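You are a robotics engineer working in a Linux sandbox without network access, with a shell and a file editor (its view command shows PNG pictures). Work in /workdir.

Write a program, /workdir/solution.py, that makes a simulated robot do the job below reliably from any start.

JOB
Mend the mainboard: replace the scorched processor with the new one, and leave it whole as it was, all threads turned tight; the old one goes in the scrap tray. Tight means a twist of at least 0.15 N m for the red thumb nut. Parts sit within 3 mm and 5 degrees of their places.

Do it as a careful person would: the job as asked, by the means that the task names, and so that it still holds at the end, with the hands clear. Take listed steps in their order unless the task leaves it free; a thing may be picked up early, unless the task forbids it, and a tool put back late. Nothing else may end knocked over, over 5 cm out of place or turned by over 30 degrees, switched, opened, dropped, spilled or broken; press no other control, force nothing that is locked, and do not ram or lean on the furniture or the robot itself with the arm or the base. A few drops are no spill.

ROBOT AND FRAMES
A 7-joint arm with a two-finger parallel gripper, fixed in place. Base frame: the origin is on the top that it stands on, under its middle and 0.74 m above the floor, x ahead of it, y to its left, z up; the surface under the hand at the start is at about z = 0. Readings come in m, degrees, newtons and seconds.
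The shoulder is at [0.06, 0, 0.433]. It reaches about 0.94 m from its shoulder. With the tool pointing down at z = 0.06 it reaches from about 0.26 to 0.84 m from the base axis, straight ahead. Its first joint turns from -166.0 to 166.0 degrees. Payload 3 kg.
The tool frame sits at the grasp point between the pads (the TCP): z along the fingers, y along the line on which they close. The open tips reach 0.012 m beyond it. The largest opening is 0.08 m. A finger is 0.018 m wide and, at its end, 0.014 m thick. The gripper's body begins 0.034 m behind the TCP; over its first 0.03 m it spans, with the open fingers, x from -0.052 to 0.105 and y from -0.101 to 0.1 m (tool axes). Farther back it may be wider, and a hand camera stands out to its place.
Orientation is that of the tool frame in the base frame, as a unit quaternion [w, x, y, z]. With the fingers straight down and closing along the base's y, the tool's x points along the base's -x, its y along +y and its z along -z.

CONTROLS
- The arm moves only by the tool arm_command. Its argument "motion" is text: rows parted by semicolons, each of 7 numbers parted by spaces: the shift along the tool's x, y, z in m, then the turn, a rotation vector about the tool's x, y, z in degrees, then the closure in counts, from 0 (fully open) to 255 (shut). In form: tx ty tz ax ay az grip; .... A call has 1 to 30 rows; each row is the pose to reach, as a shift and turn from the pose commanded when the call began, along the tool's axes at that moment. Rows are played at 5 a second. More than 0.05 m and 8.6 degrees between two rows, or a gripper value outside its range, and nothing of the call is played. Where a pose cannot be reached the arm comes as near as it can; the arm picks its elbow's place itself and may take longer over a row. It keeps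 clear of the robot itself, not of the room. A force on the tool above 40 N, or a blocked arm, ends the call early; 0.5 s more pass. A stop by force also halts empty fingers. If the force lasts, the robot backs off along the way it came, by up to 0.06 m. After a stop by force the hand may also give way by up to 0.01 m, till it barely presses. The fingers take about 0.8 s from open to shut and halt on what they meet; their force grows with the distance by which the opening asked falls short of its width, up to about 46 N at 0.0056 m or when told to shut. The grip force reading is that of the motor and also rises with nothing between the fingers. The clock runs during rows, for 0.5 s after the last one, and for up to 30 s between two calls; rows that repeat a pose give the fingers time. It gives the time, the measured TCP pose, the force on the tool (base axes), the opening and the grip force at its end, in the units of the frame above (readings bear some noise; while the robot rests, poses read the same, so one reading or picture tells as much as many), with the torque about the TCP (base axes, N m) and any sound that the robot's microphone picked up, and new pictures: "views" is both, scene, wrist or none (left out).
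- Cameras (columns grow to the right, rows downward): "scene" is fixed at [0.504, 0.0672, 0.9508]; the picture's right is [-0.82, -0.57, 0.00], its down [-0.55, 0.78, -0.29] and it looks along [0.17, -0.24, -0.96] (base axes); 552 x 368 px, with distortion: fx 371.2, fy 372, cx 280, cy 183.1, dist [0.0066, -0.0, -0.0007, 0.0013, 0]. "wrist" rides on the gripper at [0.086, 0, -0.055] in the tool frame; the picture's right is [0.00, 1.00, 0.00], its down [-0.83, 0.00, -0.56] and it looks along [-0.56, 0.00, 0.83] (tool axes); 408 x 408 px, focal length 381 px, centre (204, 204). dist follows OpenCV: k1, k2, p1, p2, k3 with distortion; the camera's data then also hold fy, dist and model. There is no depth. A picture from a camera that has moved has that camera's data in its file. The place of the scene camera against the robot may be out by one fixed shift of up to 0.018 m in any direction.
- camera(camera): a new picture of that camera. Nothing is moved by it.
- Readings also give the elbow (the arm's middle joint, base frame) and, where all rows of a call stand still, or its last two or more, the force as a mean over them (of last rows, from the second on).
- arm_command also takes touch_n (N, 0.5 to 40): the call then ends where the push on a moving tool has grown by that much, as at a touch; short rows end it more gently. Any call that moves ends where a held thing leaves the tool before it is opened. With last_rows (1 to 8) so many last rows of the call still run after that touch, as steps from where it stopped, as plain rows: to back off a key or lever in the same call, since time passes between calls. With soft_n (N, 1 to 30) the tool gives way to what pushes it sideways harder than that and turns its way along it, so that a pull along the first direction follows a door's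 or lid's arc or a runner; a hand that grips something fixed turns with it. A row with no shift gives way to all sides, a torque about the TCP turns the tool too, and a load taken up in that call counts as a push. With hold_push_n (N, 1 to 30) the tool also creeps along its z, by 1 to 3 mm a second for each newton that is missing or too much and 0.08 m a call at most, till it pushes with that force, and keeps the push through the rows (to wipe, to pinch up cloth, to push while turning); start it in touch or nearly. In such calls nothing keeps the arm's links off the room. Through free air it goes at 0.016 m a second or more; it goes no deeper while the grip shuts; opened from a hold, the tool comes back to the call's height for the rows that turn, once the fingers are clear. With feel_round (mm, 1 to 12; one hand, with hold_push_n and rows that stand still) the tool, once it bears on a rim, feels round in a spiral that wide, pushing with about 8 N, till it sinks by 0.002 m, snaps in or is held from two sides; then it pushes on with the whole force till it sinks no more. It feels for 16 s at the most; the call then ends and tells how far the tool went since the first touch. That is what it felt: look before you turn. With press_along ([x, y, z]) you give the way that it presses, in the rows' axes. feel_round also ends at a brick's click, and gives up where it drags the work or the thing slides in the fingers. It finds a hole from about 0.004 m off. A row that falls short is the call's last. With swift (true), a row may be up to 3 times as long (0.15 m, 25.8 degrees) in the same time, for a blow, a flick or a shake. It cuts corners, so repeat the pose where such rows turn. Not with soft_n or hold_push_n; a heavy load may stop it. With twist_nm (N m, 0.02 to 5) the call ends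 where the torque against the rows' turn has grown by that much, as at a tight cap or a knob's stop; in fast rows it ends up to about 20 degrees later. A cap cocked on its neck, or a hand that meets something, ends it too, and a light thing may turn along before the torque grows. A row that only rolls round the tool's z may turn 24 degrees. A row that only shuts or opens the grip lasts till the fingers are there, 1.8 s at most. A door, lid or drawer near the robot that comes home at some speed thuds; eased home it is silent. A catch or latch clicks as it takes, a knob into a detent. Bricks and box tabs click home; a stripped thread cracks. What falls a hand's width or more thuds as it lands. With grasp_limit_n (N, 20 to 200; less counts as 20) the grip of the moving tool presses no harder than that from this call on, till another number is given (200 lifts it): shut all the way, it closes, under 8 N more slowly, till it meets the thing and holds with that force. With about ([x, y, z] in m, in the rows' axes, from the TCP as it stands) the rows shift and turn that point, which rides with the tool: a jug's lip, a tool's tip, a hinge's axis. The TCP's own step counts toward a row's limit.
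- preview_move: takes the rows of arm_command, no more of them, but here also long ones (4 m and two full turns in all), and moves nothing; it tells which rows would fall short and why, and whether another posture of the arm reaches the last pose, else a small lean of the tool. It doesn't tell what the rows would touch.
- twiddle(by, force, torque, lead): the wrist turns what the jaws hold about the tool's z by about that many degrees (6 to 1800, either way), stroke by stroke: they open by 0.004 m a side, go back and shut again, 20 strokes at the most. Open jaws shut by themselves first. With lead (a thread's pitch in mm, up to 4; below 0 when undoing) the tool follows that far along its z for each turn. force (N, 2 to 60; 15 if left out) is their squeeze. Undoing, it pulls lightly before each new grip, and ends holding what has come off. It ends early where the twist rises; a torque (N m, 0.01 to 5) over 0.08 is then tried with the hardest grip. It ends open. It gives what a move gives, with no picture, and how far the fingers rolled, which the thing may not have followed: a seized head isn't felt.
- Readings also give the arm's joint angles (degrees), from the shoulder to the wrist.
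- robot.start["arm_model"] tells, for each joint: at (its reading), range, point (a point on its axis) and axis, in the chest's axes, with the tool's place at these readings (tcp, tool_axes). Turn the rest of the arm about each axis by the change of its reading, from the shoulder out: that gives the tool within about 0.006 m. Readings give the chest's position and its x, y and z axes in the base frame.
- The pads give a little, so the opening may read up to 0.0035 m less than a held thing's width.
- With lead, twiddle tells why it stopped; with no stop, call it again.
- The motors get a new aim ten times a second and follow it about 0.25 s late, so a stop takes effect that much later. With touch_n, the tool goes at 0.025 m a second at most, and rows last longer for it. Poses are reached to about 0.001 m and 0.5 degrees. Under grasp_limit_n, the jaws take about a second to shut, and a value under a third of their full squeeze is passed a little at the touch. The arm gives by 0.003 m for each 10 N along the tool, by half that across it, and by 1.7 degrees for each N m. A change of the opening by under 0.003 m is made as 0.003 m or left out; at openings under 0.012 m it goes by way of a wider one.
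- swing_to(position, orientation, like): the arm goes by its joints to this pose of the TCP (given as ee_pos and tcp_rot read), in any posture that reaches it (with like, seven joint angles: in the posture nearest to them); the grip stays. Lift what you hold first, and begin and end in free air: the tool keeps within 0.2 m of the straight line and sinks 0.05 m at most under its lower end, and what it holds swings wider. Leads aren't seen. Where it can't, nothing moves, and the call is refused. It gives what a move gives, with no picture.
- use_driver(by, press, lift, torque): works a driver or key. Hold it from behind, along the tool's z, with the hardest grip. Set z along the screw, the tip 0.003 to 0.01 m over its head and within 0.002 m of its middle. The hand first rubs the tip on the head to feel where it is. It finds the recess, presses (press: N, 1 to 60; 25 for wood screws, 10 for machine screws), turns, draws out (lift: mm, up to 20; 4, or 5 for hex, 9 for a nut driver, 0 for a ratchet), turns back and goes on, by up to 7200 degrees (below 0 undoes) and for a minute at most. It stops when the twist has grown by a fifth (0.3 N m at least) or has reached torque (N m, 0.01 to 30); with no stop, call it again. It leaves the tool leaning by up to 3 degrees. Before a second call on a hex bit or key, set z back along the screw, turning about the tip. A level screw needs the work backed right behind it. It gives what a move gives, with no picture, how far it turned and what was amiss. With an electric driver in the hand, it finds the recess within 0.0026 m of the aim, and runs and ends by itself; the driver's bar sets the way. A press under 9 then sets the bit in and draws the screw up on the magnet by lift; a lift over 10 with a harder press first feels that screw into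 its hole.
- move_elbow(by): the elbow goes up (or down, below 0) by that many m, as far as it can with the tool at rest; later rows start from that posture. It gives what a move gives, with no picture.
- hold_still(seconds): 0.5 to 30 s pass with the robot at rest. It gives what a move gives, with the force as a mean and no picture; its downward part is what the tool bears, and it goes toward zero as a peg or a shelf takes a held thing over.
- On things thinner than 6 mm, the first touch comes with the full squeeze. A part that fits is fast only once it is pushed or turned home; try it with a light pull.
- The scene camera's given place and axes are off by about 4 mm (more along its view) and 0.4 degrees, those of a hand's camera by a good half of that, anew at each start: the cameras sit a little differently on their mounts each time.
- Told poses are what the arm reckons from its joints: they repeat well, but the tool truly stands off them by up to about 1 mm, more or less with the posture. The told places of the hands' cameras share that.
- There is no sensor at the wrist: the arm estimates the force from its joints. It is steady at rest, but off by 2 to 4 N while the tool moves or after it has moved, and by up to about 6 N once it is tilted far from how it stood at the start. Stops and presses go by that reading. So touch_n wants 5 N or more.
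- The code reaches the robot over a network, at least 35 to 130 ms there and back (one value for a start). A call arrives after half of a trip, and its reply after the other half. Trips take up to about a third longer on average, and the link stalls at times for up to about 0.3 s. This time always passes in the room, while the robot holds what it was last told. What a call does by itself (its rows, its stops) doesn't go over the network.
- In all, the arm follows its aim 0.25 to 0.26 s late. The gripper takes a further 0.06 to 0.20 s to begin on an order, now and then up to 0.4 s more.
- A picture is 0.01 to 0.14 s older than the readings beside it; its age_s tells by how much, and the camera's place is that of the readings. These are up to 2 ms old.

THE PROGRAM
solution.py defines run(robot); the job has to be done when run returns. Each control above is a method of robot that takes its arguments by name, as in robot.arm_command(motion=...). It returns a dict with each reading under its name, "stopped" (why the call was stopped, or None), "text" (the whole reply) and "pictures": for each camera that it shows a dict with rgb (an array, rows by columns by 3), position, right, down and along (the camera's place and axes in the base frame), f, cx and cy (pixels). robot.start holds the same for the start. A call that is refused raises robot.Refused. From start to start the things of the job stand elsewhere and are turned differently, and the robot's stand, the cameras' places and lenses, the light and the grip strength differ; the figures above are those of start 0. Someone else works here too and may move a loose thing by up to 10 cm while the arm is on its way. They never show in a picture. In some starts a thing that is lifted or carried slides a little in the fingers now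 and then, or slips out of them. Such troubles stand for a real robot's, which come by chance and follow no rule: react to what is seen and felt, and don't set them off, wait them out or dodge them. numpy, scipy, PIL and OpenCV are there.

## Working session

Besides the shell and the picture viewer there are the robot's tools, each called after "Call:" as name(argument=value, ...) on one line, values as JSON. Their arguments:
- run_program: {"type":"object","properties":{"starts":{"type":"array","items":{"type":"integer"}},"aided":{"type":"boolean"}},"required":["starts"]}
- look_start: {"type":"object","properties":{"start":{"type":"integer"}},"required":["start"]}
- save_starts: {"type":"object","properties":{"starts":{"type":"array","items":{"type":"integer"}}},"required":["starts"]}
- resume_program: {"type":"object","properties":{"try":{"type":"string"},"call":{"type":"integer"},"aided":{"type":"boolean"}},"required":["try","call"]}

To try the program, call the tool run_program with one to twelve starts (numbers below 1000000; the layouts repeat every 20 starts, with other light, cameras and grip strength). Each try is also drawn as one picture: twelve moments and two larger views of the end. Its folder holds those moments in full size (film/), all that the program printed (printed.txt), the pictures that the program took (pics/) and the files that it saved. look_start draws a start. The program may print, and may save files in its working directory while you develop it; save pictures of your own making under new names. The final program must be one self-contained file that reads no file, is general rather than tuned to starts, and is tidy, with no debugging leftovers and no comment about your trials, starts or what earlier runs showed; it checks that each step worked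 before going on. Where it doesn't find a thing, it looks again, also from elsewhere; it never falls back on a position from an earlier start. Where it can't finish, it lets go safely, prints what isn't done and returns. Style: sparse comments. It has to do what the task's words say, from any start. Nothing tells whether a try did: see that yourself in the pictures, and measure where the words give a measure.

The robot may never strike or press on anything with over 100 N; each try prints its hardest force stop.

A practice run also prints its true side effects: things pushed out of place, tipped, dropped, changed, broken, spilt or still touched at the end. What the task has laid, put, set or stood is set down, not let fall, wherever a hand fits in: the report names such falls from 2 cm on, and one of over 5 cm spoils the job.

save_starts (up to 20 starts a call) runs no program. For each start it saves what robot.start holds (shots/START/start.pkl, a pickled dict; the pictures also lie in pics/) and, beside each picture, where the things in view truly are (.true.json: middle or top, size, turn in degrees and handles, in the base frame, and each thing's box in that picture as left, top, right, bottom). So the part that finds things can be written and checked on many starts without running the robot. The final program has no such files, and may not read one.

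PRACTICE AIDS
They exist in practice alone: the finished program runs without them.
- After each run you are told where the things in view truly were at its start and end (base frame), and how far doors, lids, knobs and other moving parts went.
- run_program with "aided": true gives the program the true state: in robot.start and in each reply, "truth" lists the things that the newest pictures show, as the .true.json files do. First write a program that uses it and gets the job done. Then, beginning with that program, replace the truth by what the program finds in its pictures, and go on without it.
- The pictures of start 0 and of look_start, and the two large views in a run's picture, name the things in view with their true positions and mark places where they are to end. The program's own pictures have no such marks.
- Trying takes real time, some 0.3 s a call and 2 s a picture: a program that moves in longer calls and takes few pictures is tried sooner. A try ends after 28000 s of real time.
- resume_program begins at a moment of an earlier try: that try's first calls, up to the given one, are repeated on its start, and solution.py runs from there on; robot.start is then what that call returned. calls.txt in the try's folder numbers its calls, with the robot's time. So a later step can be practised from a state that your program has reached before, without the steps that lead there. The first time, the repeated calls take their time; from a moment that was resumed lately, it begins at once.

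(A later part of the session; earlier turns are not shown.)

View /workdir/start0/pics/000_scene.png

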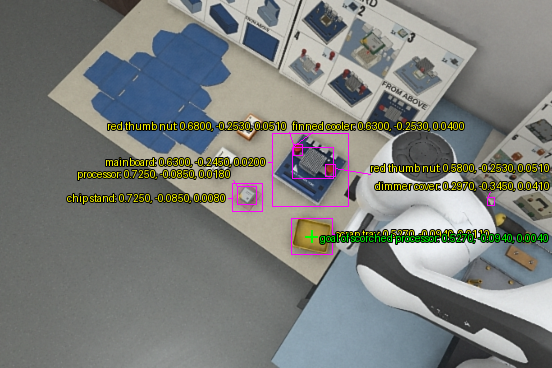

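View /workdir/start0/pics/000_wrist.png

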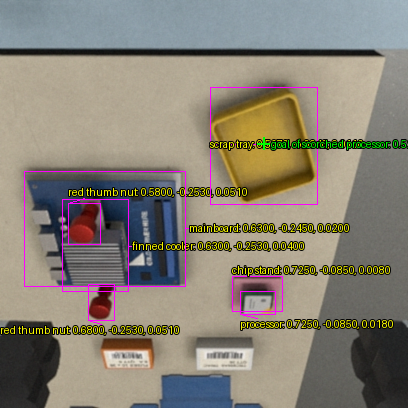

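```bash
cd /workdir; cut -c1-230 runs/011_start3/log.txt | grep -v "settle>go" | sed -n 1,200p
```

```text
==== STEP 0 at call 0
1 t1 survey>scout>go  [507.8 -37.7 369.7] y-0.0 tl0.0 F[-1.7, 2.3, -0.5] Tz0.38 w80.0/0.1 q3,7 -37,4 
2 PIC scene survey>scout>view
      T processor [ 625. -135.   18.] 180.0 0 [0.015, 0.02]
      T finned cooler [ 530. -303.   40.] -180.0 0 [0.027, 0.054]
      T red thumb nut [ 580. -303.   51.] -180.0 0 [0.032, 0.07]
      T red thumb nut [ 480. -303.   51.] -180.0 0 [0.032, 0.07]
      T scrap tray [ 503. -105.   11.] -178.0 0 [0.0, 0.022]
      T chip stand [ 625. -135.    8.] 180.0 0 [0.0, 0.015]
      T mainboard [ 530. -295.   20.] -180.0 0 [0.0, 0.041]
      fit search BOARD 0.93/385 [ 530.74 -308.76   -0.28] y0.02 tl0.0 d [ 0.29 -1.3  -0.28  0.   -0.    0.02]
3 t8 survey>wide_views>gaze>travel>travel>go  [ 355.4 -206.9  369.9] y-30.1 tl0.1 F[-0.7, 0.1, 1.1] Tz0.34 w80.0/0.0 q3,7 -41,17 
4 PIC wrist survey>wide_views>gaze>view
      fit search BOARD 0.89/378 [ 532.03 -302.55   -0.83] y0.01 tl0.0 d [-0.59  0.52 -0.83  0.    0.    0.01]
5 t12 survey>travel>travel>go  [ 531.5 -302.8  138.9] y-105.3 tl0.3 F[2.0, 2.2, -0.2] Tz0.38 w80.0/0.1 q3,7 -36,45 
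6 PIC wrist survey>view
      fit survey BOARD 0.93/255 [ 530.59 -305.17   -1.65] y0.14 tl0.2 d [-1.45 -2.62 -0.82  0.06 -0.16  0.13]
7 t15 survey>travel>travel>go  [ 532.3 -302.   109.9] y-29.9 tl0.2 F[-0.6, -0.4, -0.5] Tz0.11 w80.0/0.2 q3,7 -19,-22 
8 PIC wrist survey>view
      fit survey BOARD 0.94/238 [ 531.12 -302.92   -1.64] y0.11 tl0.3 d [-0.91 -0.37 -0.81  0.22 -0.22  0.1 ]
9 t18 survey>travel>travel>go  [ 532.2 -303.1  139.3] y49.8 tl0.2 F[-0.7, 0.9, -1.9] Tz0.26 w80.0/0.0 q3,7 -6,-88 
10 PIC wrist survey>view
      fit survey BOARD 0.97/296 [ 529.35 -301.73   -1.81] y0.05 tl0.3 d [-2.69  0.82 -0.98  0.29  0.1   0.04]
11 t21 survey>travel>travel>go  [ 532.  -302.3  118.7] y129.8 tl0.1 F[-0.2, 0.0, 2.7] Tz0.23 w80.0/0.1 q3,7 9,-154 
12 PIC wrist survey>view
      fit survey BOARD 0.92/286 [ 527.82 -303.48   -1.71] y0.16 tl0.2 d [-4.22 -0.93 -0.87  0.09  0.2   0.15]
## Done: find the mainboard
==== STEP 1 at call 12
13 t26 remove_nut>plan_parking>wide_views>gaze>travel>travel>go  [ 353.7 -201.8  370.7] y-30.3 tl0.3 F[-0.8, 1.3, -1.3] Tz0.2 w80.0/0.0 q3,7 4,-6 
14 PIC wrist remove_nut>plan_parking>wide_views>gaze>view
15 t29 remove_nut>engage>jaws  [ 353.9 -201.9  370.5] y-30.1 tl0.4 F[-0.7, 1.6, -1.1] Tz0.22 w35.7/0.1 q3,7 4,-6 
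16 t31 remove_nut>engage>over_board>travel>travel>go  [ 480.7 -303.1  121.7] y-2.5 tl0.5 F[-2.0, 2.5, -1.3] Tz0.21 w35.7/0.1 q3,7 2,-32 
17 PIC wrist remove_nut>engage>over_board>view
      fit watch_board BOARD 0.96/261 [ 529.73 -303.45   -0.1 ] y0.11 tl0.0 d [ 0.14  0.14  0.    0.   -0.    0.04]
      fit engage NUT 0.77/98 [ 479.65 -303.58   31.72] y0.11 tl0.0 d [-0.07 -0.04  0.12 -0.   -0.   -0.  ]
20 t35 remove_nut>engage>close_on>lower>go {'touch_n': 7} [ 480.1 -303.2   81.5] y-2.2 tl0.4 F[0.7, 1.0, 0.4] Tz0.23 w35.7/0.1 q3,7 1,-32 
21 t39 remove_nut>engage>close_on>lower>go {'touch_n': 5} [ 480.3 -303.7   67.1] y-2.2 tl0.4 F[0.3, 1.3, 0.8] Tz0.34 w35.7/0.1 q3,7 1,-32 
30 t118 remove_nut>twiddle {'by': -1800, 'lead': -0.7, 'force': 25} [ 479.4 -303.1   70.1] y-162.2 tl1.0 F[-0.4, 0.8, -0.9] Tz0.31 w33.1/0.1 q3,7 32,-194 fingers rolled: -921.0 | strokes: 7
31 t119 remove_nut>engage>jaws  [ 479.4 -303.1   70.1] y-162.2 tl1.0 F[-0.5, 0.6, -1.0] Tz0.3 w36.0/0.1 q3,7 32,-194 
32 t120 remove_nut>engage>over_board>travel>travel>go  [ 479.3 -302.3   87.4] y-162.2 tl1.0 F[0.7, 0.6, 1.1] Tz0.3 w36.0/0.1 q3,7 34,-195 
33 t125 remove_nut>engage>over_board>travel>travel>go  [ 479.5 -304.3  117. ] y28.4 tl0.3 F[0.0, 0.8, -0.3] Tz0.31 w36.0/0.1 q3,7 8,-55 
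34 t126 remove_nut>engage>over_board>travel>travel>go  [ 480.1 -305.   122.5] y-2.2 tl0.2 F[-0.2, 1.5, 1.0] Tz0.16 w36.0/0.1 q3,7 2,-32 
35 PIC wrist remove_nut>engage>over_board>view
      T finned cooler [ 530. -303.   40.] -180.0 0 [0.026, 0.054]
      T red thumb nut [ 480. -303.   53.] 19.0 0 [0.034, 0.072]
      fit watch_board BOARD 0.97/255 [ 529.2  -303.33   -0.1 ] y0.00 tl0.0 d [-0.52  0.12 -0.   -0.   -0.   -0.1 ]
      fit engage NUT 0.85/102 [ 479.12 -303.3    33.73] y0.00 tl0.0 d [-0.08  0.03  2.02  0.   -0.   -0.  ]
37 t129 remove_nut>engage>close_on>lower>go {'touch_n': 7} [ 479.  -302.6   80.8] y-2.6 tl0.2 F[-1.3, 2.0, 1.3] Tz0.18 w36.0/0.2 q3,7 1,-30 
38 t133 remove_nut>engage>close_on>lower>go {'touch_n': 5} [ 479.3 -302.9   67.5] y-2.6 tl0.2 F[-0.5, 1.1, 1.0] Tz0.16 w36.0/0.1 q3,7 1,-30 
43 t201 remove_nut>twiddle {'by': -1800, 'lead': -0.7, 'force': 25} [ 479.3 -302.9   70. ] y-162.3 tl0.4 F[0.0, 1.2, -0.9] Tz0.23 w33.1/0.0 q3,7 32,-194 fingers rolled: -920.0 | strokes: 6
44 t203 remove_nut>engage>jaws  [ 479.3 -302.9   70. ] y-162.3 tl0.4 F[0.2, 1.0, -0.7] Tz0.23 w36.2/0.1 q3,7 32,-194 
45 t204 remove_nut>engage>over_board>travel>travel>go  [ 479.2 -303.1   90.1] y-162.3 tl0.4 F[0.3, 1.5, 0.9] Tz0.24 w36.2/0.0 q3,7 35,-196 
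46 t209 remove_nut>engage>over_board>travel>travel>go  [ 479.3 -303.9  116.9] y28.6 tl0.2 F[-0.6, 1.1, -1.0] Tz0.25 w36.2/0.0 q3,7 8,-56 
47 t210 remove_nut>engage>over_board>travel>travel>go  [ 479.7 -303.8  122.1] y-2.4 tl0.0 F[0.0, -0.1, -0.5] Tz0.36 w36.2/0.1 q3,7 2,-31 
48 PIC wrist remove_nut>engage>over_board>view
      T red thumb nut [ 480. -303.   55.] -139.0 0 [0.036, 0.074]
      fit watch_board BOARD 0.97/254 [ 529.11 -303.11   -0.1 ] y-0.08 tl0.0 d [-0.09  0.22 -0.   -0.   -0.   -0.08]
      fit engage NUT 0.76/99 [ 478.97 -303.04   35.75] y-0.08 tl0.0 d [-0.14  0.01  2.02  0.   -0.   -0.  ]
52 t215 remove_nut>engage>close_on>lower>go {'touch_n': 7} [ 479.  -303.4   81.6] y-2.6 tl0.0 F[0.3, 0.7, 1.9] Tz0.35 w36.2/0.0 q3,7 2,-30 
53 t218 remove_nut>engage>close_on>lower>go {'touch_n': 5} [ 479.4 -303.1   68.2] y-2.6 tl0.0 F[0.3, 1.2, 1.3] Tz0.48 w36.2/0.0 q3,7 2,-30 
54 t241 remove_nut>twiddle {'by': -1800, 'lead': -0.7, 'force': 25} [ 480.5 -303.    73.8] y-162.1 tl0.3 F[0.3, 0.5, -1.7] Tz0.19 w21.2/23.0 q3,7 32,-193 fingers rolled: -380.0 | strokes: 3 | stopped: it has come off its thread an
55 t242 remove_nut>take>grasp {'grasp_limit_n': 30} [ 480.5 -303.    73.7] y-162.1 tl0.3 F[0.3, 0.4, -1.8] Tz0.19 w21.2/24.4 q3,7 32,-193 
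56 t244 remove_nut>take>rise>go  [ 479.8 -302.7   89.1] y-162.1 tl0.3 F[-2.0, 0.1, -3.1] Tz0.12 w21.2/24.5 q3,7 34,-195 
57 t245 remove_nut>park>set_down>travel>travel>go  [ 480.1 -302.3   99.7] y-162.1 tl0.3 F[-0.6, 0.9, -1.2] Tz0.13 w21.5/25.1 q3,7 36,-195 
58 t250 remove_nut>park>set_down>travel>travel>go  [ 506.5 -378.2   98.9] y22.3 tl0.5 F[0.8, 0.9, -0.3] Tz0.27 w20.9/23.5 q3,7 6,-55 
59 t254 remove_nut>park>set_down>travel>travel>go  [ 523.6 -426.    99.3] y-89.5 tl0.1 F[-0.9, 1.3, -2.5] Tz0.29 w20.9/23.7 q3,7 -13,35 
60 t255 remove_nut>park>set_down>travel>travel>go  [ 523.2 -425.8   77. ] y-90.2 tl0.3 F[-1.7, -0.3, -1.7] Tz0.21 w20.9/24.1 q3,7 -12,35 
61 PIC wrist remove_nut>park>set_down>view
      T red thumb nut [ 523. -426.   57.] -45.0 0 [0.038, 0.076]
      fit watch_load NUT 0.43/78 [ 522.26 -426.69   40.23] y-90.18 tl0.1 d [ 0.51 -1.05 -0.02  0.06  0.01  0.01]
      fit watch_load NUT 0.80/77 [ 522.15 -425.39   39.4 ] y-90.18 tl0.8 d [ 2.28 -1.13  0.82  0.12 -0.73  0.01]
62 t256 remove_nut>park>set_down>go  [ 524.8 -426.5   71.9] y-90.1 tl1.0 F[0.5, 0.6, 0.0] Tz0.25 w20.9/24.1 q3,7 -12,34 
63 t258 remove_nut>park>set_down>lower>go {'touch_n': 7} [ 524.7 -426.6   50.8] y-90.2 tl0.9 F[-0.8, 2.4, 0.2] Tz0.29 w20.9/24.2 q3,7 -11,34 
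64 t262 remove_nut>park>set_down>lower>go {'touch_n': 5} [ 524.7 -426.7   38.6] y-90.2 tl1.0 F[0.4, 1.4, -0.2] Tz0.31 w20.9/24.1 q3,7 -11,34 stopped in row 17: TOUCH now lies on the row's line, as far along as the tool got
65 t263 remove_nut>park>set_down>lower>go {'touch_n': 5} [ 524.7 -426.8   38.6] y-90.2 tl1.0 F[0.8, 1.6, -0.3] Tz0.3 w20.9/23.4 q3,7 -11,34 stopped in row 3: TOUCH now lies on the row's line, as far along as the tool got
66 t264 remove_nut>park>set_down>release>jaws  [ 524.7 -426.8   38.5] y-90.2 tl1.0 F[1.0, 1.3, -1.1] Tz0.3 w36.0/0.1 q3,7 -11,34 
67 t266 remove_nut>park>set_down>release>rise>go  [ 524.8 -426.6   74.2] y-90.2 tl0.9 F[1.1, 1.6, -0.9] Tz0.18 w36.0/0.1 q3,7 -12,34 
## Done: take off the first nut
==== STEP 2 at call 67
68 t269 remove_nut>plan_parking>wide_views>gaze>travel>travel>go  [ 352.9 -204.1  370.5] y-29.8 tl0.4 F[0.3, 0.2, -0.1] Tz0.35 w36.0/0.1 q3,7 -12,0 
69 PIC wrist remove_nut>plan_parking>wide_views>gaze>view
      T red thumb nut [ 525. -427.   19.] -45.0 0 [0.0, 0.038]
70 t273 remove_nut>engage>over_board>travel>travel>go  [ 577.4 -303.2  120.7] y2.3 tl0.5 F[-1.1, 1.4, -1.6] Tz0.3 w36.0/0.1 q3,7 -7,-39 
71 PIC wrist remove_nut>engage>over_board>view
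      fit watch_board BOARD 0.98/224 [ 529.27 -303.56   -0.1 ] y-0.09 tl0.0 d [ 0.16 -0.45 -0.   -0.    0.   -0.01]
      fit engage NUT 0.75/98 [ 579.42 -303.52   31.03] y-0.09 tl0.0 d [ 0.15  0.12 -0.57 -0.    0.    0.  ]
75 t277 remove_nut>engage>close_on>lower>go {'touch_n': 7} [ 578.8 -303.6   80.6] y2.2 tl0.1 F[-0.7, 1.1, 0.1] Tz0.35 w36.0/0.0 q3,7 -6,-39 
76 t280 remove_nut>engage>close_on>lower>go {'touch_n': 5} [ 579.1 -303.9   68.2] y2.2 tl0.1 F[0.5, 0.6, -0.7] Tz0.32 w36.0/0.1 q3,7 -6,-39 
77 t353 remove_nut>twiddle {'by': -1800, 'lead': -0.7, 'force': 25} [ 580.  -302.9   69.8] y-167.6 tl0.5 F[1.8, 2.7, 1.1] Tz0.29 w33.1/0.0 q3,7 30,-192 fingers rolled: -911.0 | strokes: 7
78 t354 remove_nut>engage>jaws  [ 580.  -302.9   69.8] y-167.6 tl0.5 F[1.9, 2.7, 1.0] Tz0.29 w36.2/0.1 q3,7 30,-192 
79 t355 remove_nut>engage>over_board>travel>travel>go  [ 579.6 -302.1   86.9] y-167.5 tl0.5 F[-1.1, 1.7, -0.7] Tz0.49 w36.2/0.1 q3,7 32,-192 
80 t360 remove_nut>engage>over_board>travel>travel>go  [ 580.4 -304.4  119.7] y17.9 tl0.3 F[-2.0, -0.4, -1.3] Tz0.3 w36.2/0.1 q3,7 3,-46 
81 t361 remove_nut>engage>over_board>travel>travel>go  [ 580.1 -305.   122.1] y1.9 tl0.1 F[-0.1, 0.7, -1.3] Tz0.36 w36.2/0.1 q3,7 0,-32 
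82 PIC wrist remove_nut>engage>over_board>view
      T red thumb nut [ 580. -303.   53.] 5.0 0 [0.034, 0.072]
      fit watch_board BOARD 0.98/208 [ 529.53 -303.07   -0.1 ] y-0.02 tl0.0 d [ 0.26  0.49  0.    0.   -0.    0.07]
      fit engage NUT 0.71/98 [ 579.6  -303.02   33.29] y-0.02 tl0.0 d [0.07 0.07 2.26 0.   0.   0.  ]
87 t367 remove_nut>engage>close_on>lower>go {'touch_n': 7} [ 579.9 -302.9   80.3] y2.2 tl0.3 F[-0.3, 1.2, 1.1] Tz0.25 w36.2/0.1 q3,7 0,-32 
88 t370 remove_nut>engage>close_on>lower>go {'touch_n': 5} [ 580.1 -302.9   67.4] y2.2 tl0.3 F[0.5, 0.8, 0.3] Tz0.25 w36.2/0.2 q3,7 0,-32 
97 t442 remove_nut>twiddle {'by': -1800, 'lead': -0.7, 'force': 25} [ 580.  -303.    69.8] y-167.6 tl0.5 F[-0.8, 2.1, 0.4] Tz0.2 w32.8/0.0 q3,7 32,-192 fingers rolled: -910.0 | strokes: 6
98 t443 remove_nut>engage>jaws  [ 580.  -303.    69.8] y-167.6 tl0.5 F[-0.9, 1.9, 0.5] Tz0.2 w36.0/0.0 q3,7 32,-192 
99 t444 remove_nut>engage>over_board>travel>travel>go  [ 579.7 -302.6   89.2] y-167.6 tl0.4 F[-1.3, -0.5, -1.6] Tz0.21 w36.0/0.0 q3,7 33,-192 
100 t449 remove_nut>engage>over_board>travel>travel>go  [ 579.7 -304.1  119.6] y18.1 tl0.0 F[0.7, 0.4, -3.1] Tz0.31 w36.0/0.1 q3,7 4,-44 
101 t450 remove_nut>engage>over_board>travel>travel>go  [ 579.7 -303.5  122.1] y2.3 tl0.1 F[-0.5, 1.0, -1.0] Tz0.21 w36.0/0.1 q3,7 2,-31 
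102 PIC wrist remove_nut>engage>over_board>view
      T red thumb nut [ 580. -303.   55.] -165.0 0 [0.036, 0.074]
      fit watch_board BOARD 0.98/217 [ 529.49 -303.39   -0.1 ] y-0.01 tl0.0 d [-0.04 -0.32  0.    0.   -0.    0.01]
      fit engage NUT 0.68/98 [ 579.58 -303.29   35.23] y-0.01 tl0.0 d [ 0.1   0.1   1.94 -0.    0.    0.  ]
104 t453 remove_nut>engage>close_on>lower>go {'touch_n': 7} [ 579.9 -303.3   81.5] y2.5 tl0.0 F[-0.3, 1.0, -0.1] Tz0.22 w36.0/0.1 q3,7 1,-31 
105 t456 remove_nut>engage>close_on>lower>go {'touch_n': 5} [ 579.8 -303.4   69. ] y2.5 tl0.0 F[-0.5, 1.3, -1.1] Tz0.19 w36.0/0.0 q3,7 1,-31 
106 t479 remove_nut>twiddle {'by': -1800, 'lead': -0.7, 'force': 25} [ 579.2 -303.6   75.1] y-167.4 tl0.4 F[-2.4, 1.4, -0.4] Tz0.31 w21.2/23.5 q3,7 33,-191 fingers rolled: -370.0 | strokes: 3 | stopped: it has come off its thread 
107 t480 remove_nut>take>grasp {'grasp_limit_n': 30} [ 579.2 -303.5   75. ] y-167.4 tl0.4 F[-2.5, 1.1, -0.4] Tz0.31 w21.2/24.0 q3,7 33,-191 
108 t482 remove_nut>take>rise>go  [ 579.6 -303.1   89.6] y-167.4 tl0.4 F[-0.3, -1.0, 0.0] Tz0.22 w21.2/23.7 q3,7 34,-192 
109 t483 remove_nut>park>set_down>travel>travel>go  [ 579.1 -303.2  100.6] y-167.4 tl0.4 F[-0.3, -2.6, -2.7] Tz0.26 w21.2/23.5 q3,7 35,-192 
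110 t486 remove_nut>park>set_down>travel>travel>go  [ 538.9 -179.9  101.3] y90.2 tl0.5 F[0.0, 0.2, 0.3] Tz0.14 w21.2/23.4 q3,7 17,-90 
111 t487 remove_nut>park>set_down>travel>travel>go  [ 537.8 -179.9   77.7] y89.8 tl0.5 F[-0.4, -0.5, -0.2] Tz0.26 w21.2/23.5 q3,7 14,-88 
112 PIC wrist remove_nut>park>set_down>view
      T red thumb nut [ 537. -180.   63.] 101.0 0 [0.044, 0.082]
      fit watch_load NUT 0.31/76 [ 537.11 -180.41   39.61] y89.84 tl0.1 d [ 0.27  0.41 -0.01 -0.03  0.01  0.  ]
      fit watch_load NUT 0.70/71 [ 537.11 -181.34   45.13] y89.84 tl0.1 d [ 1.12  0.41 -5.53 -0.07  0.09  0.  ]
113 t488 remove_nut>park>set_down>go  [ 538.6 -178.8   67.2] y89.8 tl0.0 F[0.8, -0.6, 0.3] Tz0.0 w21.2/23.2 q3,7 13,-87 
114 t490 remove_nut>park>set_down>lower>go {'touch_n': 7} [ 539.  -179.1   45.5] y89.8 tl0.2 F[-1.2, 0.5, 1.2] Tz-0.01 w21.2/23.7 q3,7 11,-86 
115 t494 remove_nut>park>set_down>lower>go {'touch_n': 5} [ 538.9 -178.9   33.6] y89.8 tl0.2 F[-0.1, 0.2, 1.3] Tz0.18 w21.2/23.5 q3,7 10,-85 stopped in row 16: TOUCH now lies on the row's line, as far along as the tool got
116 t495 remove_nut>park>set_down>lower>go {'touch_n': 5} [ 538.9 -178.9   33.6] y89.8 tl0.2 F[0.1, 0.2, 1.6] Tz0.15 w21.2/23.3 q3,7 10,-85 stopped in row 4: TOUCH now lies on the row's line, as far along as the tool got
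117 t496 remove_nut>park>set_down>release>jaws  [ 538.9 -178.9   33.5] y89.8 tl0.2 F[0.4, 0.2, 1.4] Tz0.15 w36.2/0.0 q3,7 10,-85 
118 t498 remove_nut>park>set_down>release>rise>go  [ 538.7 -179.    68.8] y89.8 tl0.2 F[-2.6, 0.2, -1.8] Tz0.32 w36.2/0.1 q3,7 13,-87 
## Done: take off the second nut
==== STEP 3 at call 118
119 t502 remove_cooler>plan_parking>wide_views>gaze>travel>travel>go  [ 354.  -203.3  369.8] y-30.1 tl0.2 F[1.0, 1.0, 1.0] Tz0.33 w36.2/0.0 q3,7 16,-13 
120 PIC wrist remove_cooler>plan_parking>wide_views>gaze>view
      T red thumb nut [ 539. -179.   19.] 101.0 0 [0.0, 0.038]
121 t504 remove_cooler>pick>jaws  [ 354.4 -203.5  369.8] y-29.9 tl0.2 F[0.6, 0.9, 1.9] Tz0.33 w64.1/0.1 q3,7 16,-13 
122 t506 remove_cooler>pick>over_board>travel>travel>go  [ 529.  -302.2  103. ] y0.1 tl0.3 F[-0.7, 0.6, 0.7] Tz0.14 w64.1/0.1 q3,7 12,-19 
123 PIC wrist remove_cooler>pick>over_board>view
      fit watch_board BOARD 0.97/294 [ 529.48 -303.35   -0.1 ] y0.03 tl0.0 d [-0.01  0.03  0.    0.   -0.    0.04]
129 t513 remove_cooler>pick>close_on>lower>go {'touch_n': 7} [ 530.  -303.1   60.5] y0.1 tl0.4 F[1.3, 0.5, 0.7] Tz0.36 w64.1/0.0 q3,7 10,-18 
130 t516 remove_cooler>pick>close_on>lower>go {'touch_n': 5} [ 529.9 -303.6   48.1] y0.1 tl0.4 F[-1.6, 0.9, 0.3] Tz0.33 w64.1/0.0 q3,7 9,-18 
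131 t517 remove_cooler>pick>take>grasp {'grasp_limit_n': 35} [ 529.9 -303.7   48.1] y0.1 tl0.4 F[-1.4, 0.8, 0.3] Tz0.34 w51.9/32.7 q3,7 9,-18 
132 t519 remove_cooler>pick>take>rise>go  [ 529.8 -303.4   63. ] y0.1 tl0.4 F[-2.4, 0.9, -0.9] Tz0.22 w51.9/31.8 q3,7 10,-19 
133 t520 remove_cooler>park>set_down>travel>travel>go  [ 529.5 -303.2   71.3] y0.1 tl0.4 F[-1.6, 0.7, 0.2] Tz0.16 w51.9/32.4 q3,7 10,-19 
134 t523 remove_cooler>park>set_down>travel>travel>go  [ 664.6 -393.4   72. ] y-74.8 tl0.5 F[-2.0, 1.5, -1.7] Tz0.19 w51.9/32.2 q3,7 -3,40 
135 t524 remove_cooler>park>set_down>travel>travel>go  [ 664.4 -395.    62.2] y-75.5 tl0.2 F[0.0, 0.6, 1.3] Tz0.19 w51.9/32.4 q3,7 -3,40 
136 PIC wrist remove_cooler>park>set_down>view
      T finned cooler [ 664. -395.   53.] 105.0 0 [0.039, 0.067]
      fit watch_load COOLER 0.52/157 [ 662.9  -395.05   40.52] y-75.34 tl0.2 d [-0.04 -1.53  0.18  0.01 -0.16 -0.2 ]
      fit watch_load COOLER 0.50/152 [ 663.19 -396.14   42.45] y-75.28 tl4.5 d [ 0.47 -1.37 -1.72  0.41 -4.53 -0.31]
137 t525 remove_cooler>park>set_down>go  [ 666.  -392.8   55.8] y-74.9 tl0.3 F[-1.6, 0.2, -0.3] Tz0.15 w51.9/32.2 q3,7 -3,40 
138 t527 remove_cooler>park>set_down>lower>go {'touch_n': 7} [ 665.7 -392.6   34.9] y-74.9 tl0.3 F[-0.7, 0.2, -2.3] Tz0.13 w51.9/33.0 q3,7 -3,40 
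139 t531 remove_cooler>park>set_down>lower>go {'touch_n': 5} [ 666.4 -393.3   22. ] y-74.9 tl0.2 F[-3.0, 1.8, 0.2] Tz0.3 w51.9/32.3 q3,7 -3,40 stopped in row 17: TOUCH now lies on the row's line, as far along as the tool got
140 t532 remove_cooler>park>set_down>release>jaws  [ 666.4 -393.3   22. ] y-74.9 tl0.2 F[-2.7, 1.6, -0.3] Tz0.3 w63.8/0.1 q3,7 -3,40 
141 t534 remove_cooler>park>set_down>release>rise>go  [ 666.  -393.1   56.7] y-74.9 tl0.2 F[-1.3, 0.5, 0.6] Tz0.21 w63.8/0.0 q3,7 -3,40 
## Done: lift off the cooler
==== STEP 4 at call 141
142 t535 scrap_old>locate>whereabouts>wide_views>gaze>travel>travel>go  [ 665.9 -393.2   59.5] y-74.9 tl0.2 F[-0.8, 0.4, 0.7] Tz0.17 w63.8/0.2 q3,7 -3,40 
143 t538 scrap_old>locate>whereabouts>wide_views>gaze>travel>travel>go  [ 351.5 -203.5  369.6] y-29.7 tl0.3 F[-0.6, -0.1, 0.6] Tz0.22 w63.8/0.0 q3,7 0,-6 
144 PIC wrist scrap_old>locate>whereabouts>wide_views>gaze>view
      T finned cooler [ 666. -393.   14.] 105.0 0 [0.0, 0.027]
      T scorched processor [ 530. -303.   24.] 180.0 0 [0.022, 0.027]
      fit search TRAY 0.93/80 [ 504.5  -105.67   -0.  ] y1.89 tl0.0 d [ 0.13 -0.48 -0.   -0.    0.   -0.5 ]
145 t542 scrap_old>locate>travel>travel>go  [ 505.  -105.6  110.2] y-88.4 tl0.3 F[-3.5, 0.2, 0.5] Tz0.21 w63.8/0.0 q3,7 4,82 
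146 PIC wrist scrap_old>locate>view
      fit locate TRAY 0.74/80 [ 502.84 -105.39   -0.  ] y1.75 tl0.0 d [-1.65  0.34 -0.    0.   -0.   -0.14]
147 t543 scrap_old>pick>jaws  [ 504.9 -105.6  110.1] y-88.4 tl0.3 F[-3.3, 0.1, 0.5] Tz0.21 w47.8/0.0 q3,7 4,82 
148 t545 scrap_old>pick>over_board>travel>travel>go  [ 530.  -303.7   86.4] y-89.7 tl0.2 F[0.2, 0.7, -1.9] Tz0.25 w47.8/0.1 q3,7 5,64 
149 PIC wrist scrap_old>pick>over_board>view
      T red thumb nut [ 590. -195.   19.] 100.0 0 [0.0, 0.038]
      fit watch_board BOARD 0.92/297 [ 529.34 -303.38   -0.1 ] y0.00 tl0.0 d [-0.14 -0.03  0.    0.   -0.   -0.03]
154 t553 scrap_old>pick>close_on>lower>go {'touch_n': 5} [ 529.7 -303.2   30.4] y-90.0 tl0.3 F[0.4, 0.5, 1.9] Tz0.33 w47.8/0.0 q3,7 4,64 
155 t554 scrap_old>pick>take>grasp {'grasp_limit_n': 22} [ 529.8 -303.2   30.5] y-90.0 tl0.3 F[0.2, 0.3, 1.7] Tz0.34 w36.5/19.1 q3,7 4,64 
156 t556 scrap_old>pick>take>rise>go  [ 529.6 -303.2   45.5] y-90.1 tl0.3 F[-0.7, 0.3, -2.6] Tz0.28 w36.5/20.0 q3,7 4,64 
157 t557 scrap_old>locate>travel>travel>go  [ 529.4 -303.1   59.9] y-90.1 tl0.3 F[-0.4, -1.2, -0.5] Tz0.41 w36.5/19.4 q3,7 4,63 
158 t560 scrap_old>locate>travel>travel>go  [ 502.6 -105.9  110.6] y-88.1 tl0.2 F[-1.3, -2.1, -1.5] Tz0.37 w36.5/18.6 q3,7 4,82 
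159 PIC wrist scrap_old>locate>view
      T scorched processor [ 502. -106.  104.] -178.0 1 [0.102, 0.107]
      fit locate TRAY 0.75/80 [ 502.8  -105.39   -0.  ] y1.77 tl0.0 d [-0.04 -0.   -0.    0.   -0.    0.02]
160 t561 scrap_old>set_down>travel>travel>go  [ 502.2 -104.6   59. ] y-88.1 tl0.3 F[-0.4, -0.5, 0.4] Tz0.29 w36.5/19.2 q3,7 2,82 
161 t562 scrap_old>set_down>travel>travel>go  [ 503.2 -105.3   53.9] y-88.5 tl0.4 F[-0.1, -1.5, -0.6] Tz0.32 w36.5/19.2 q3,7 1,83 
162 PIC wrist scrap_old>set_down>view
      T scorched processor [ 503. -105.   48.] -179.0 0 [0.045, 0.05]
      fit watch_load CHIP 0.87/132 [ 502.61 -105.27   45.08] y1.47 tl0.4 d [ 0.28 -0.65 -0.08 -0.   -0.15 -0.01]
      fit watch_load CHIP 0.87/133 [ 502.61 -105.13   45.07] y1.49 tl0.2 d [ 0.36 -0.66 -0.07 -0.08  0.22 -0.03]
163 t563 scrap_old>set_down>go  [ 503.  -105.2   47.5] y-88.1 tl0.3 F[0.0, 1.5, 0.6] Tz0.28 w36.5/19.1 q3,7 2,82 
164 t565 scrap_old>set_down>lower>go {'touch_n': 7} [ 503.8 -106.3   25.7] y-88.1 tl0.3 F[-0.4, 1.4, 0.3] Tz0.31 w36.5/19.0 q3,7 1,82 
165 t568 scrap_old>set_down>lower>go {'touch_n': 5} [ 503.9 -105.8   16.2] y-88.1 tl0.3 F[-1.0, 0.1, 0.8] Tz0.44 w36.5/19.2 q3,7 1,82 stopped in row 13: TOUCH now lies on the row's line, as far along as the tool got
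166 t570 scrap_old>set_down>lower>go {'touch_n': 5} [ 504.1 -105.9   16.2] y-88.1 tl0.3 F[-1.0, 0.7, 0.7] Tz0.44 w36.5/18.8 q3,7 1,82 stopped in row 4: TOUCH now lies on the row's line, as far along as the tool got
167 t571 scrap_old>set_down>release>jaws  [ 504.  -105.9   16.2] y-88.1 tl0.3 F[-0.8, 0.5, 0.4] Tz0.43 w46.7/0.2 q3,7 1,82 
168 t572 scrap_old>set_down>release>rise>go  [ 503.6 -106.    51. ] y-88.1 tl0.2 F[0.0, 1.8, -0.5] Tz0.19 w46.7/0.0 q3,7 2,81 
## Done: put the scorched processor in the scrap tray
==== STEP 5 at call 168
169 t573 fit_new>pick>locate>whereabouts>wide_views>gaze>travel>travel>go  [ 503.1 -105.6   60. ] y-88.1 tl0.2 F[-0.1, 1.2, -2.1] Tz0.11 w46.7/0.1 q3,7 2,81 
170 t576 fit_new>pick>locate>whereabouts>wide_views>gaze>travel>travel>go  [ 352.8 -203.   369.5] y-29.9 tl0.3 F[-0.8, -0.4, -0.4] Tz0.2 w46.7/0.0 q3,7 6,-8 
171 PIC wrist fit_new>pick>locate>whereabouts>wide_views>gaze>view
      T scorched processor [ 504. -106.    7.] -178.0 0 [0.004, 0.009]
      T scrap tray [ 504. -106.   11.] -178.0 0 [0.0, 0.022]
      fit search CHIP 0.89/192 [ 624.44 -135.08   14.95] y-0.16 tl0.0 d [ 0.46 -0.59 -0.05  0.    0.   -0.16]
172 t579 fit_new>pick>locate>travel>travel>go  [ 623.6 -134.5   79.5] y-90.4 tl0.4 F[-3.0, 1.0, 0.8] Tz0.31 w46.7/0.0 q3,7 6,85 
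173 PIC wrist fit_new>pick>locate>view
      fit locate CHIP 0.96/192 [ 624.71 -135.58   14.95] y0.12 tl0.0 d [ 0.28 -0.51 -0.   -0.    0.    0.28]
178 t587 fit_new>pick>close_on>lower>go {'touch_n': 5} [ 624.6 -135.7   24.3] y-90.1 tl0.2 F[-1.6, -1.7, 0.3] Tz0.18 w46.7/0.1 q3,7 4,84 
179 t588 fit_new>pick>take>grasp {'grasp_limit_n': 22} [ 624.5 -135.7   24.1] y-90.1 tl0.2 F[-1.6, -1.6, 0.3] Tz0.18 w36.5/19.8 q3,7 4,84 
```

```bash
cd /workdir; ls pics; ls runs/002_start1/pics | head -40; cat dev/t6.py; cat dev/fitparts.py; cat dev/vis.py | head -30
```

```text
m.png
m2.png
scenes0.png
scenes1.png
wrists.png
000_scene.json
000_scene.png
000_wrist.json
000_wrist.png
import S
from S import *
from data import *
A=views(S,'011_start11');B=views(S,'011_start3')
print({n:v.name.replace('>view','') for n,v in B.items()})
def z(v,x0,y0,w,s=5): return cv2.resize((255*(v.rgb[y0:y0+w,x0:x0+w]/255)**.7).astype(np.uint8),None,fx=s,fy=s,interpolation=cv2.INTER_CUBIC)
v=A[211]; g=flat((581.4,-351.0,69.6))
m=Match(g,0,[Fit(v,NUT,g,4,[])]); im=draw([m],5)[5*235:5*405,5*120:5*290]
n=[k for k,v in B.items() if 'fit_nut>insert' in v.name]
sheet([im,z(B[n[0]],120,235,170),z(A[202],120,130,170)],3)
import os,sys
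os.system('cat v_core.py v_models.py > V.py')
import V as S
from V import *
from data import *
_line=S.line; CNT={}; state={'i':0,'n':None}
def line(a,b,inw,ch,count=None,spacing=2.0):
    if state['n'] is None: return _line(a,b,inw,ch,count,spacing)
    i=(state['n'],state['i']);state['i']+=1
    if i in CNT: return _line(a,b,inw,ch,CNT[i])
    r=_line(a,b,inw,ch,count,spacing);CNT[i]=len(r);return r
S.line=line
_o=Turned.outlines
Turned.outlines=lambda s,e:(lambda t:np.c_[t,np.arange(len(t))])(_o(s,e))
def occ(p,cooler=True,nuts=True):
    b=[]
    if cooler: b+=[box(p,(-28,-28,26),(28,28,55)),box(p,(-62,-10,26),(62,10,33))]
    if nuts: b+=[box(p,(s*50-12,-12,30),(s*50+12,12,72)) for s in(-1,1)]
    return b
class A:
    def __init__(s,d): s.__dict__=d
def build(fn,d):
    state.update(i=0,n=fn.__name__); m=fn(A(d)); state['n']=None
    if m.table is not None: m.table=np.c_[m.table,np.arange(len(m.table))]
    return m
def fitdims(fn,D,fixed,items,its=4):
    keys=[k for k in D if k not in fixed]
    for it in range(its):
        M=build(fn,D)
        fits=[track(v,M,p,fr,b) for v,p,fr,b in items]
        if it<2: fits=[Fit(f.view,M,f.pose,6,x[3]) for f,x in zip(fits,items)]
        H=np.eye(len(keys))*0.3; g=np.zeros(len(keys))
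        Ms=[build(fn,{**D,k:D[k]+0.01}) for k in keys]
        for f,(v,p,fr,b) in zip(fits,items):
            r=f.misses(); w=1/(1+(r/(3 if it<2 else 0.7))**2); idx=f.rows[:,11].astype(int); eye=f.pose.inv()(v.eye.p)
            tabs=[m.table if m.table is not None else m.outlines(eye) for m in Ms]
            Jp=np.stack([(f.misses(f.pose.nudged(e*0.01))-r)/0.01 for e in np.eye(6)],1)*w[:,None]
            Jd=np.stack([(((v.project(f.pose(t[idx,:3]))-f.found)*f.normal).sum(1)-r)/0.01 for t in tabs],1)*w[:,None]
            pr=1/np.maximum(fr,1e-3)
            Jp=np.vstack([Jp,np.diag(pr)]);Jd=np.vstack([Jd,np.zeros((6,len(keys)))]);rr=np.r_[r*w,pr*p.step_to(f.pose)]
            Pj=np.eye(len(rr))-Jp@np.linalg.pinv(Jp); H+=Jd.T@Pj@Jd; g+=Jd.T@Pj@rr
        for k,x in zip(keys,-np.linalg.solve(H,g)): D[k]+=x
    print(fn.__name__,'score',np.round(np.percentile([f.score for f in fits],[0,10,50,100]),2),'rms %.2f'%np.sqrt(np.mean(np.concatenate([np.clip(f.misses(),-1,1) for f in fits])**2)))
    print({k:round(float(v),2) for k,v in D.items()})
    st=np.array([x[1].step_to(f.pose) for f,x in zip(fits,items)]); print('pose mean',st.mean(0),'sd',st.std(0))
    return fits
RUNS={}
for s in (10,19,4,17,7,8):
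    V=runviews(S,f'009_start{s}')
    T={t['name']:t for v in V for t in v.truth if 'centre' in t}
    c=T['finned cooler']['centre']; p=flat([c[0]*1e3,c[1]*1e3,0])
    fits=[track(v,BOARD,p,[5,5,3,1,1,2],occ(p)) for v in V[1:5]]
    m,b=solve_mount(fits)
    for v in V: v.remount(m)
    for v in V[1:8]: v.board=track(v,BOARD,p,[5,5,3,1,1,2],occ(p)).pose
    e=np.array([p.step_to(v.board) for v in V[1:8]])
    if __name__=='__main__': print(s,'mount',m,'board',p.step_to(b),'sd',e.std(0))
    RUNS[s]=V,T
p=flat([530,-252.6,0])
E={i:fview(S,(7,i),80) for i in(89,91,93,95,87)}|{i:fview(S,(8,i),46) for i in(92,109,111,113,116,138,107,118,123)}|{i:fview(S,(8,i),37) for i in(96,98,100,103,126,133,135)}|{i:fview(S,(8,i),52) for i in(144,147,149,151)}|{i:fview(S,(8,i),21) for i in(160,166,168)}|{i:fview(S,(6,i),80) for i in(67,69,73)}
m,b=solve_mount([track(E[i],BOARD,p,[5,5,3,1,1,2]) for i in(89,95,109,111,113,116)])
for v in E.values(): v.remount(m)
for i in (89,91,93,95,92,138,109,111,113,116): E[i].board=track(E[i],BOARD,b,[2,2,1,.3,.3,1]).pose
for i in (67,69): E[i].board=track(E[i],BOARD,b,[2,2,1,.3,.3,1],occ(b,1,0)).pose
def nut(g): return Turned([(g.r0,g.z0,g.z1),(g.r1,g.z1,g.z2),(g.r2,g.z2,g.z3),(g.r3,g.z3,g.z4)])
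def chip(g):
    return Model([block(-g.s,g.s,-g.s,g.s,g.z0,g.z1,GREEN,1.5),rectangle(-g.l,g.l,-g.l,g.l,g.z2,ANY,1.2),line((g.g,g.l,g.z2),(g.l,g.g,g.z2),(1,1,0),GOLD,14)],[((-g.l,-g.l,1),(g.l,g.l,g.z2))])
def cooler(g):
    e=[]
    for k in range(13):
        x=(k-6)*g.pitch
        e+=[line((x-s*g.t,-g.w,g.z),(x-s*g.t,g.w,g.z),(s,0,0),LIGHT,4) for s in(-1,1)]
    for s in(-1,1):
        e+=[line((s*27,t*g.sw,g.sz),(s*g.sl,t*g.sw,g.sz),(0,-t,0),ANY,18) for t in(-1,1)]
        e+=[facing(line((s*g.sl,-g.sw,z),(s*g.sl,g.sw,z),(-s,0,0),ANY,14),f) for z,f in((g.sb,-1),(g.sz,1))]
        e+=[facing(circle((s*g.hx,0,z),g.hr,ANY,20),f) for z,f in((g.hz,-1),(g.hz2,1))]
        e+=[line((s*g.bx,t*g.w,g.bz),(s*g.bx,t*g.w,g.z),(0,-t,0),ANY,12) for t in(-1,1)]
        e+=[line((s*g.bx,t*10,g.bz),(s*g.bx,t*g.w,g.bz),(0,0,1),ANY,8) for t in(-1,1)]
    return Model(e,[((-25.5,-25.5,4),(25.5,25.5,g.z-.2))])
if __name__=='__main__':
    print(m,b.p,b.yaw)
    items=[(v,v.board@Pose([s*50,0,31.7]),np.array([1,1,0,0,0,0]),occ(v.board,1,0)[:1]) for V,T in RUNS.values() for v in V[1:6] for s in(-1,1)]
    f1=fitdims(nut,dict(r0=7,r1=4,r2=10.8,z0=0,z1=10,z2=26,z3=37,z4=38,r3=10),[],items)
    items=[(E[i],E[i].board@Pose([0,0,21.7]),np.array([1,1,0,0,0,1]),[]) for i in(89,91,93,95,92,138)]
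    for V,T in RUNS.values():
        c=T['processor']['centre']; items+=[(v,flat([c[0]*1e3,c[1]*1e3,15]),np.array([1,1,.3,0,0,1]),[]) for v in V[8:11]]
    f2=fitdims(chip,dict(s=18.8,z0=0,z1=1.6,l=15,z2=5,g=4),[],items)
    items=[(v,v.board@Pose([0,0,26.7]),np.array([1,1,0,0,0,1]),occ(v.board,0,1)) for V,T in RUNS.values() for v in V[1:4]]
    items+=[(E[i],E[i].board@Pose([0,0,26.7]),np.array([1,1,0,0,0,1]),[]) for i in(67,69)]
    items+=[(E[i],b@Pose([0,0,z]),np.array([1,1,.3,0,0,1]),[]) for i,z in((73,26.7),(151,26.7),(149,43),(147,70.3))]*3
    f3=fitdims(cooler,dict(pitch=4.2,t=.6,w=26,z=27,sw=9,sz=5,sb=3,sl=60,hx=50,hz=5,hz2=4,hr=3.3,bx=26,bz=3),['hx','sl'],items,6)
    items=[(V[11],flat(np.array(T['scrap tray']['centre'])*[1e3,1e3,0],T['scrap tray']['yaw']),np.array([1,1,0,0,0,1]),[]) for V,T in RUNS.values()]
    def tray(g):
        return Model([facing(line(np.array(a)*[x,y,z],np.array(b)*[x,y,z],-np.add(a,b)*[1,1,0],GOLD,20),f) for x,y,z,f in((g.x0,g.y0,0,-1),(g.x,g.y,22,1)) for a,b in[((s,-.75,1),(s,.75,1)) for s in(-1,1)]+[((-.8,s,1),(.8,s,1)) for s in(-1,1)]],[])
    f4=fitdims(tray,dict(x0=45,y0=37.5,x=45,y=37.5),[],items)
    sheet([draw([f],1.3) for f in (f3[-2],f3[18],f3[1])],3)
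import json,glob,numpy as np,cv2
from PIL import Image
np.set_printoptions(suppress=True,precision=2,linewidth=170)
def load(f):
    if isinstance(f,tuple): f=glob.glob(f'/workdir/runs/{f[0]:03d}_*/pics/{f[1]:03d}_*.png')[-1]
    d=json.load(open(f[:-4]+'.json'))
    for k in('position','right','down','along','dist'):
        if k in d:d[k]=np.array(d[k],float)
    d['rgb']=np.array(Image.open(f).convert('RGB')); return d
def ray(d,u,v):
    r=d['along']+d['right']*(u-d['cx'])/d['f']+d['down']*(v-d['cy'])/d['f']; return r/np.linalg.norm(r)
def tri(obs):
    A=np.zeros((3,3));b=np.zeros(3)
    for d,u,v in obs:
        r=ray(d,u,v);M=np.eye(3)-np.outer(r,r);A+=M;b+=M@d['position']
    return np.linalg.solve(A,b)
```

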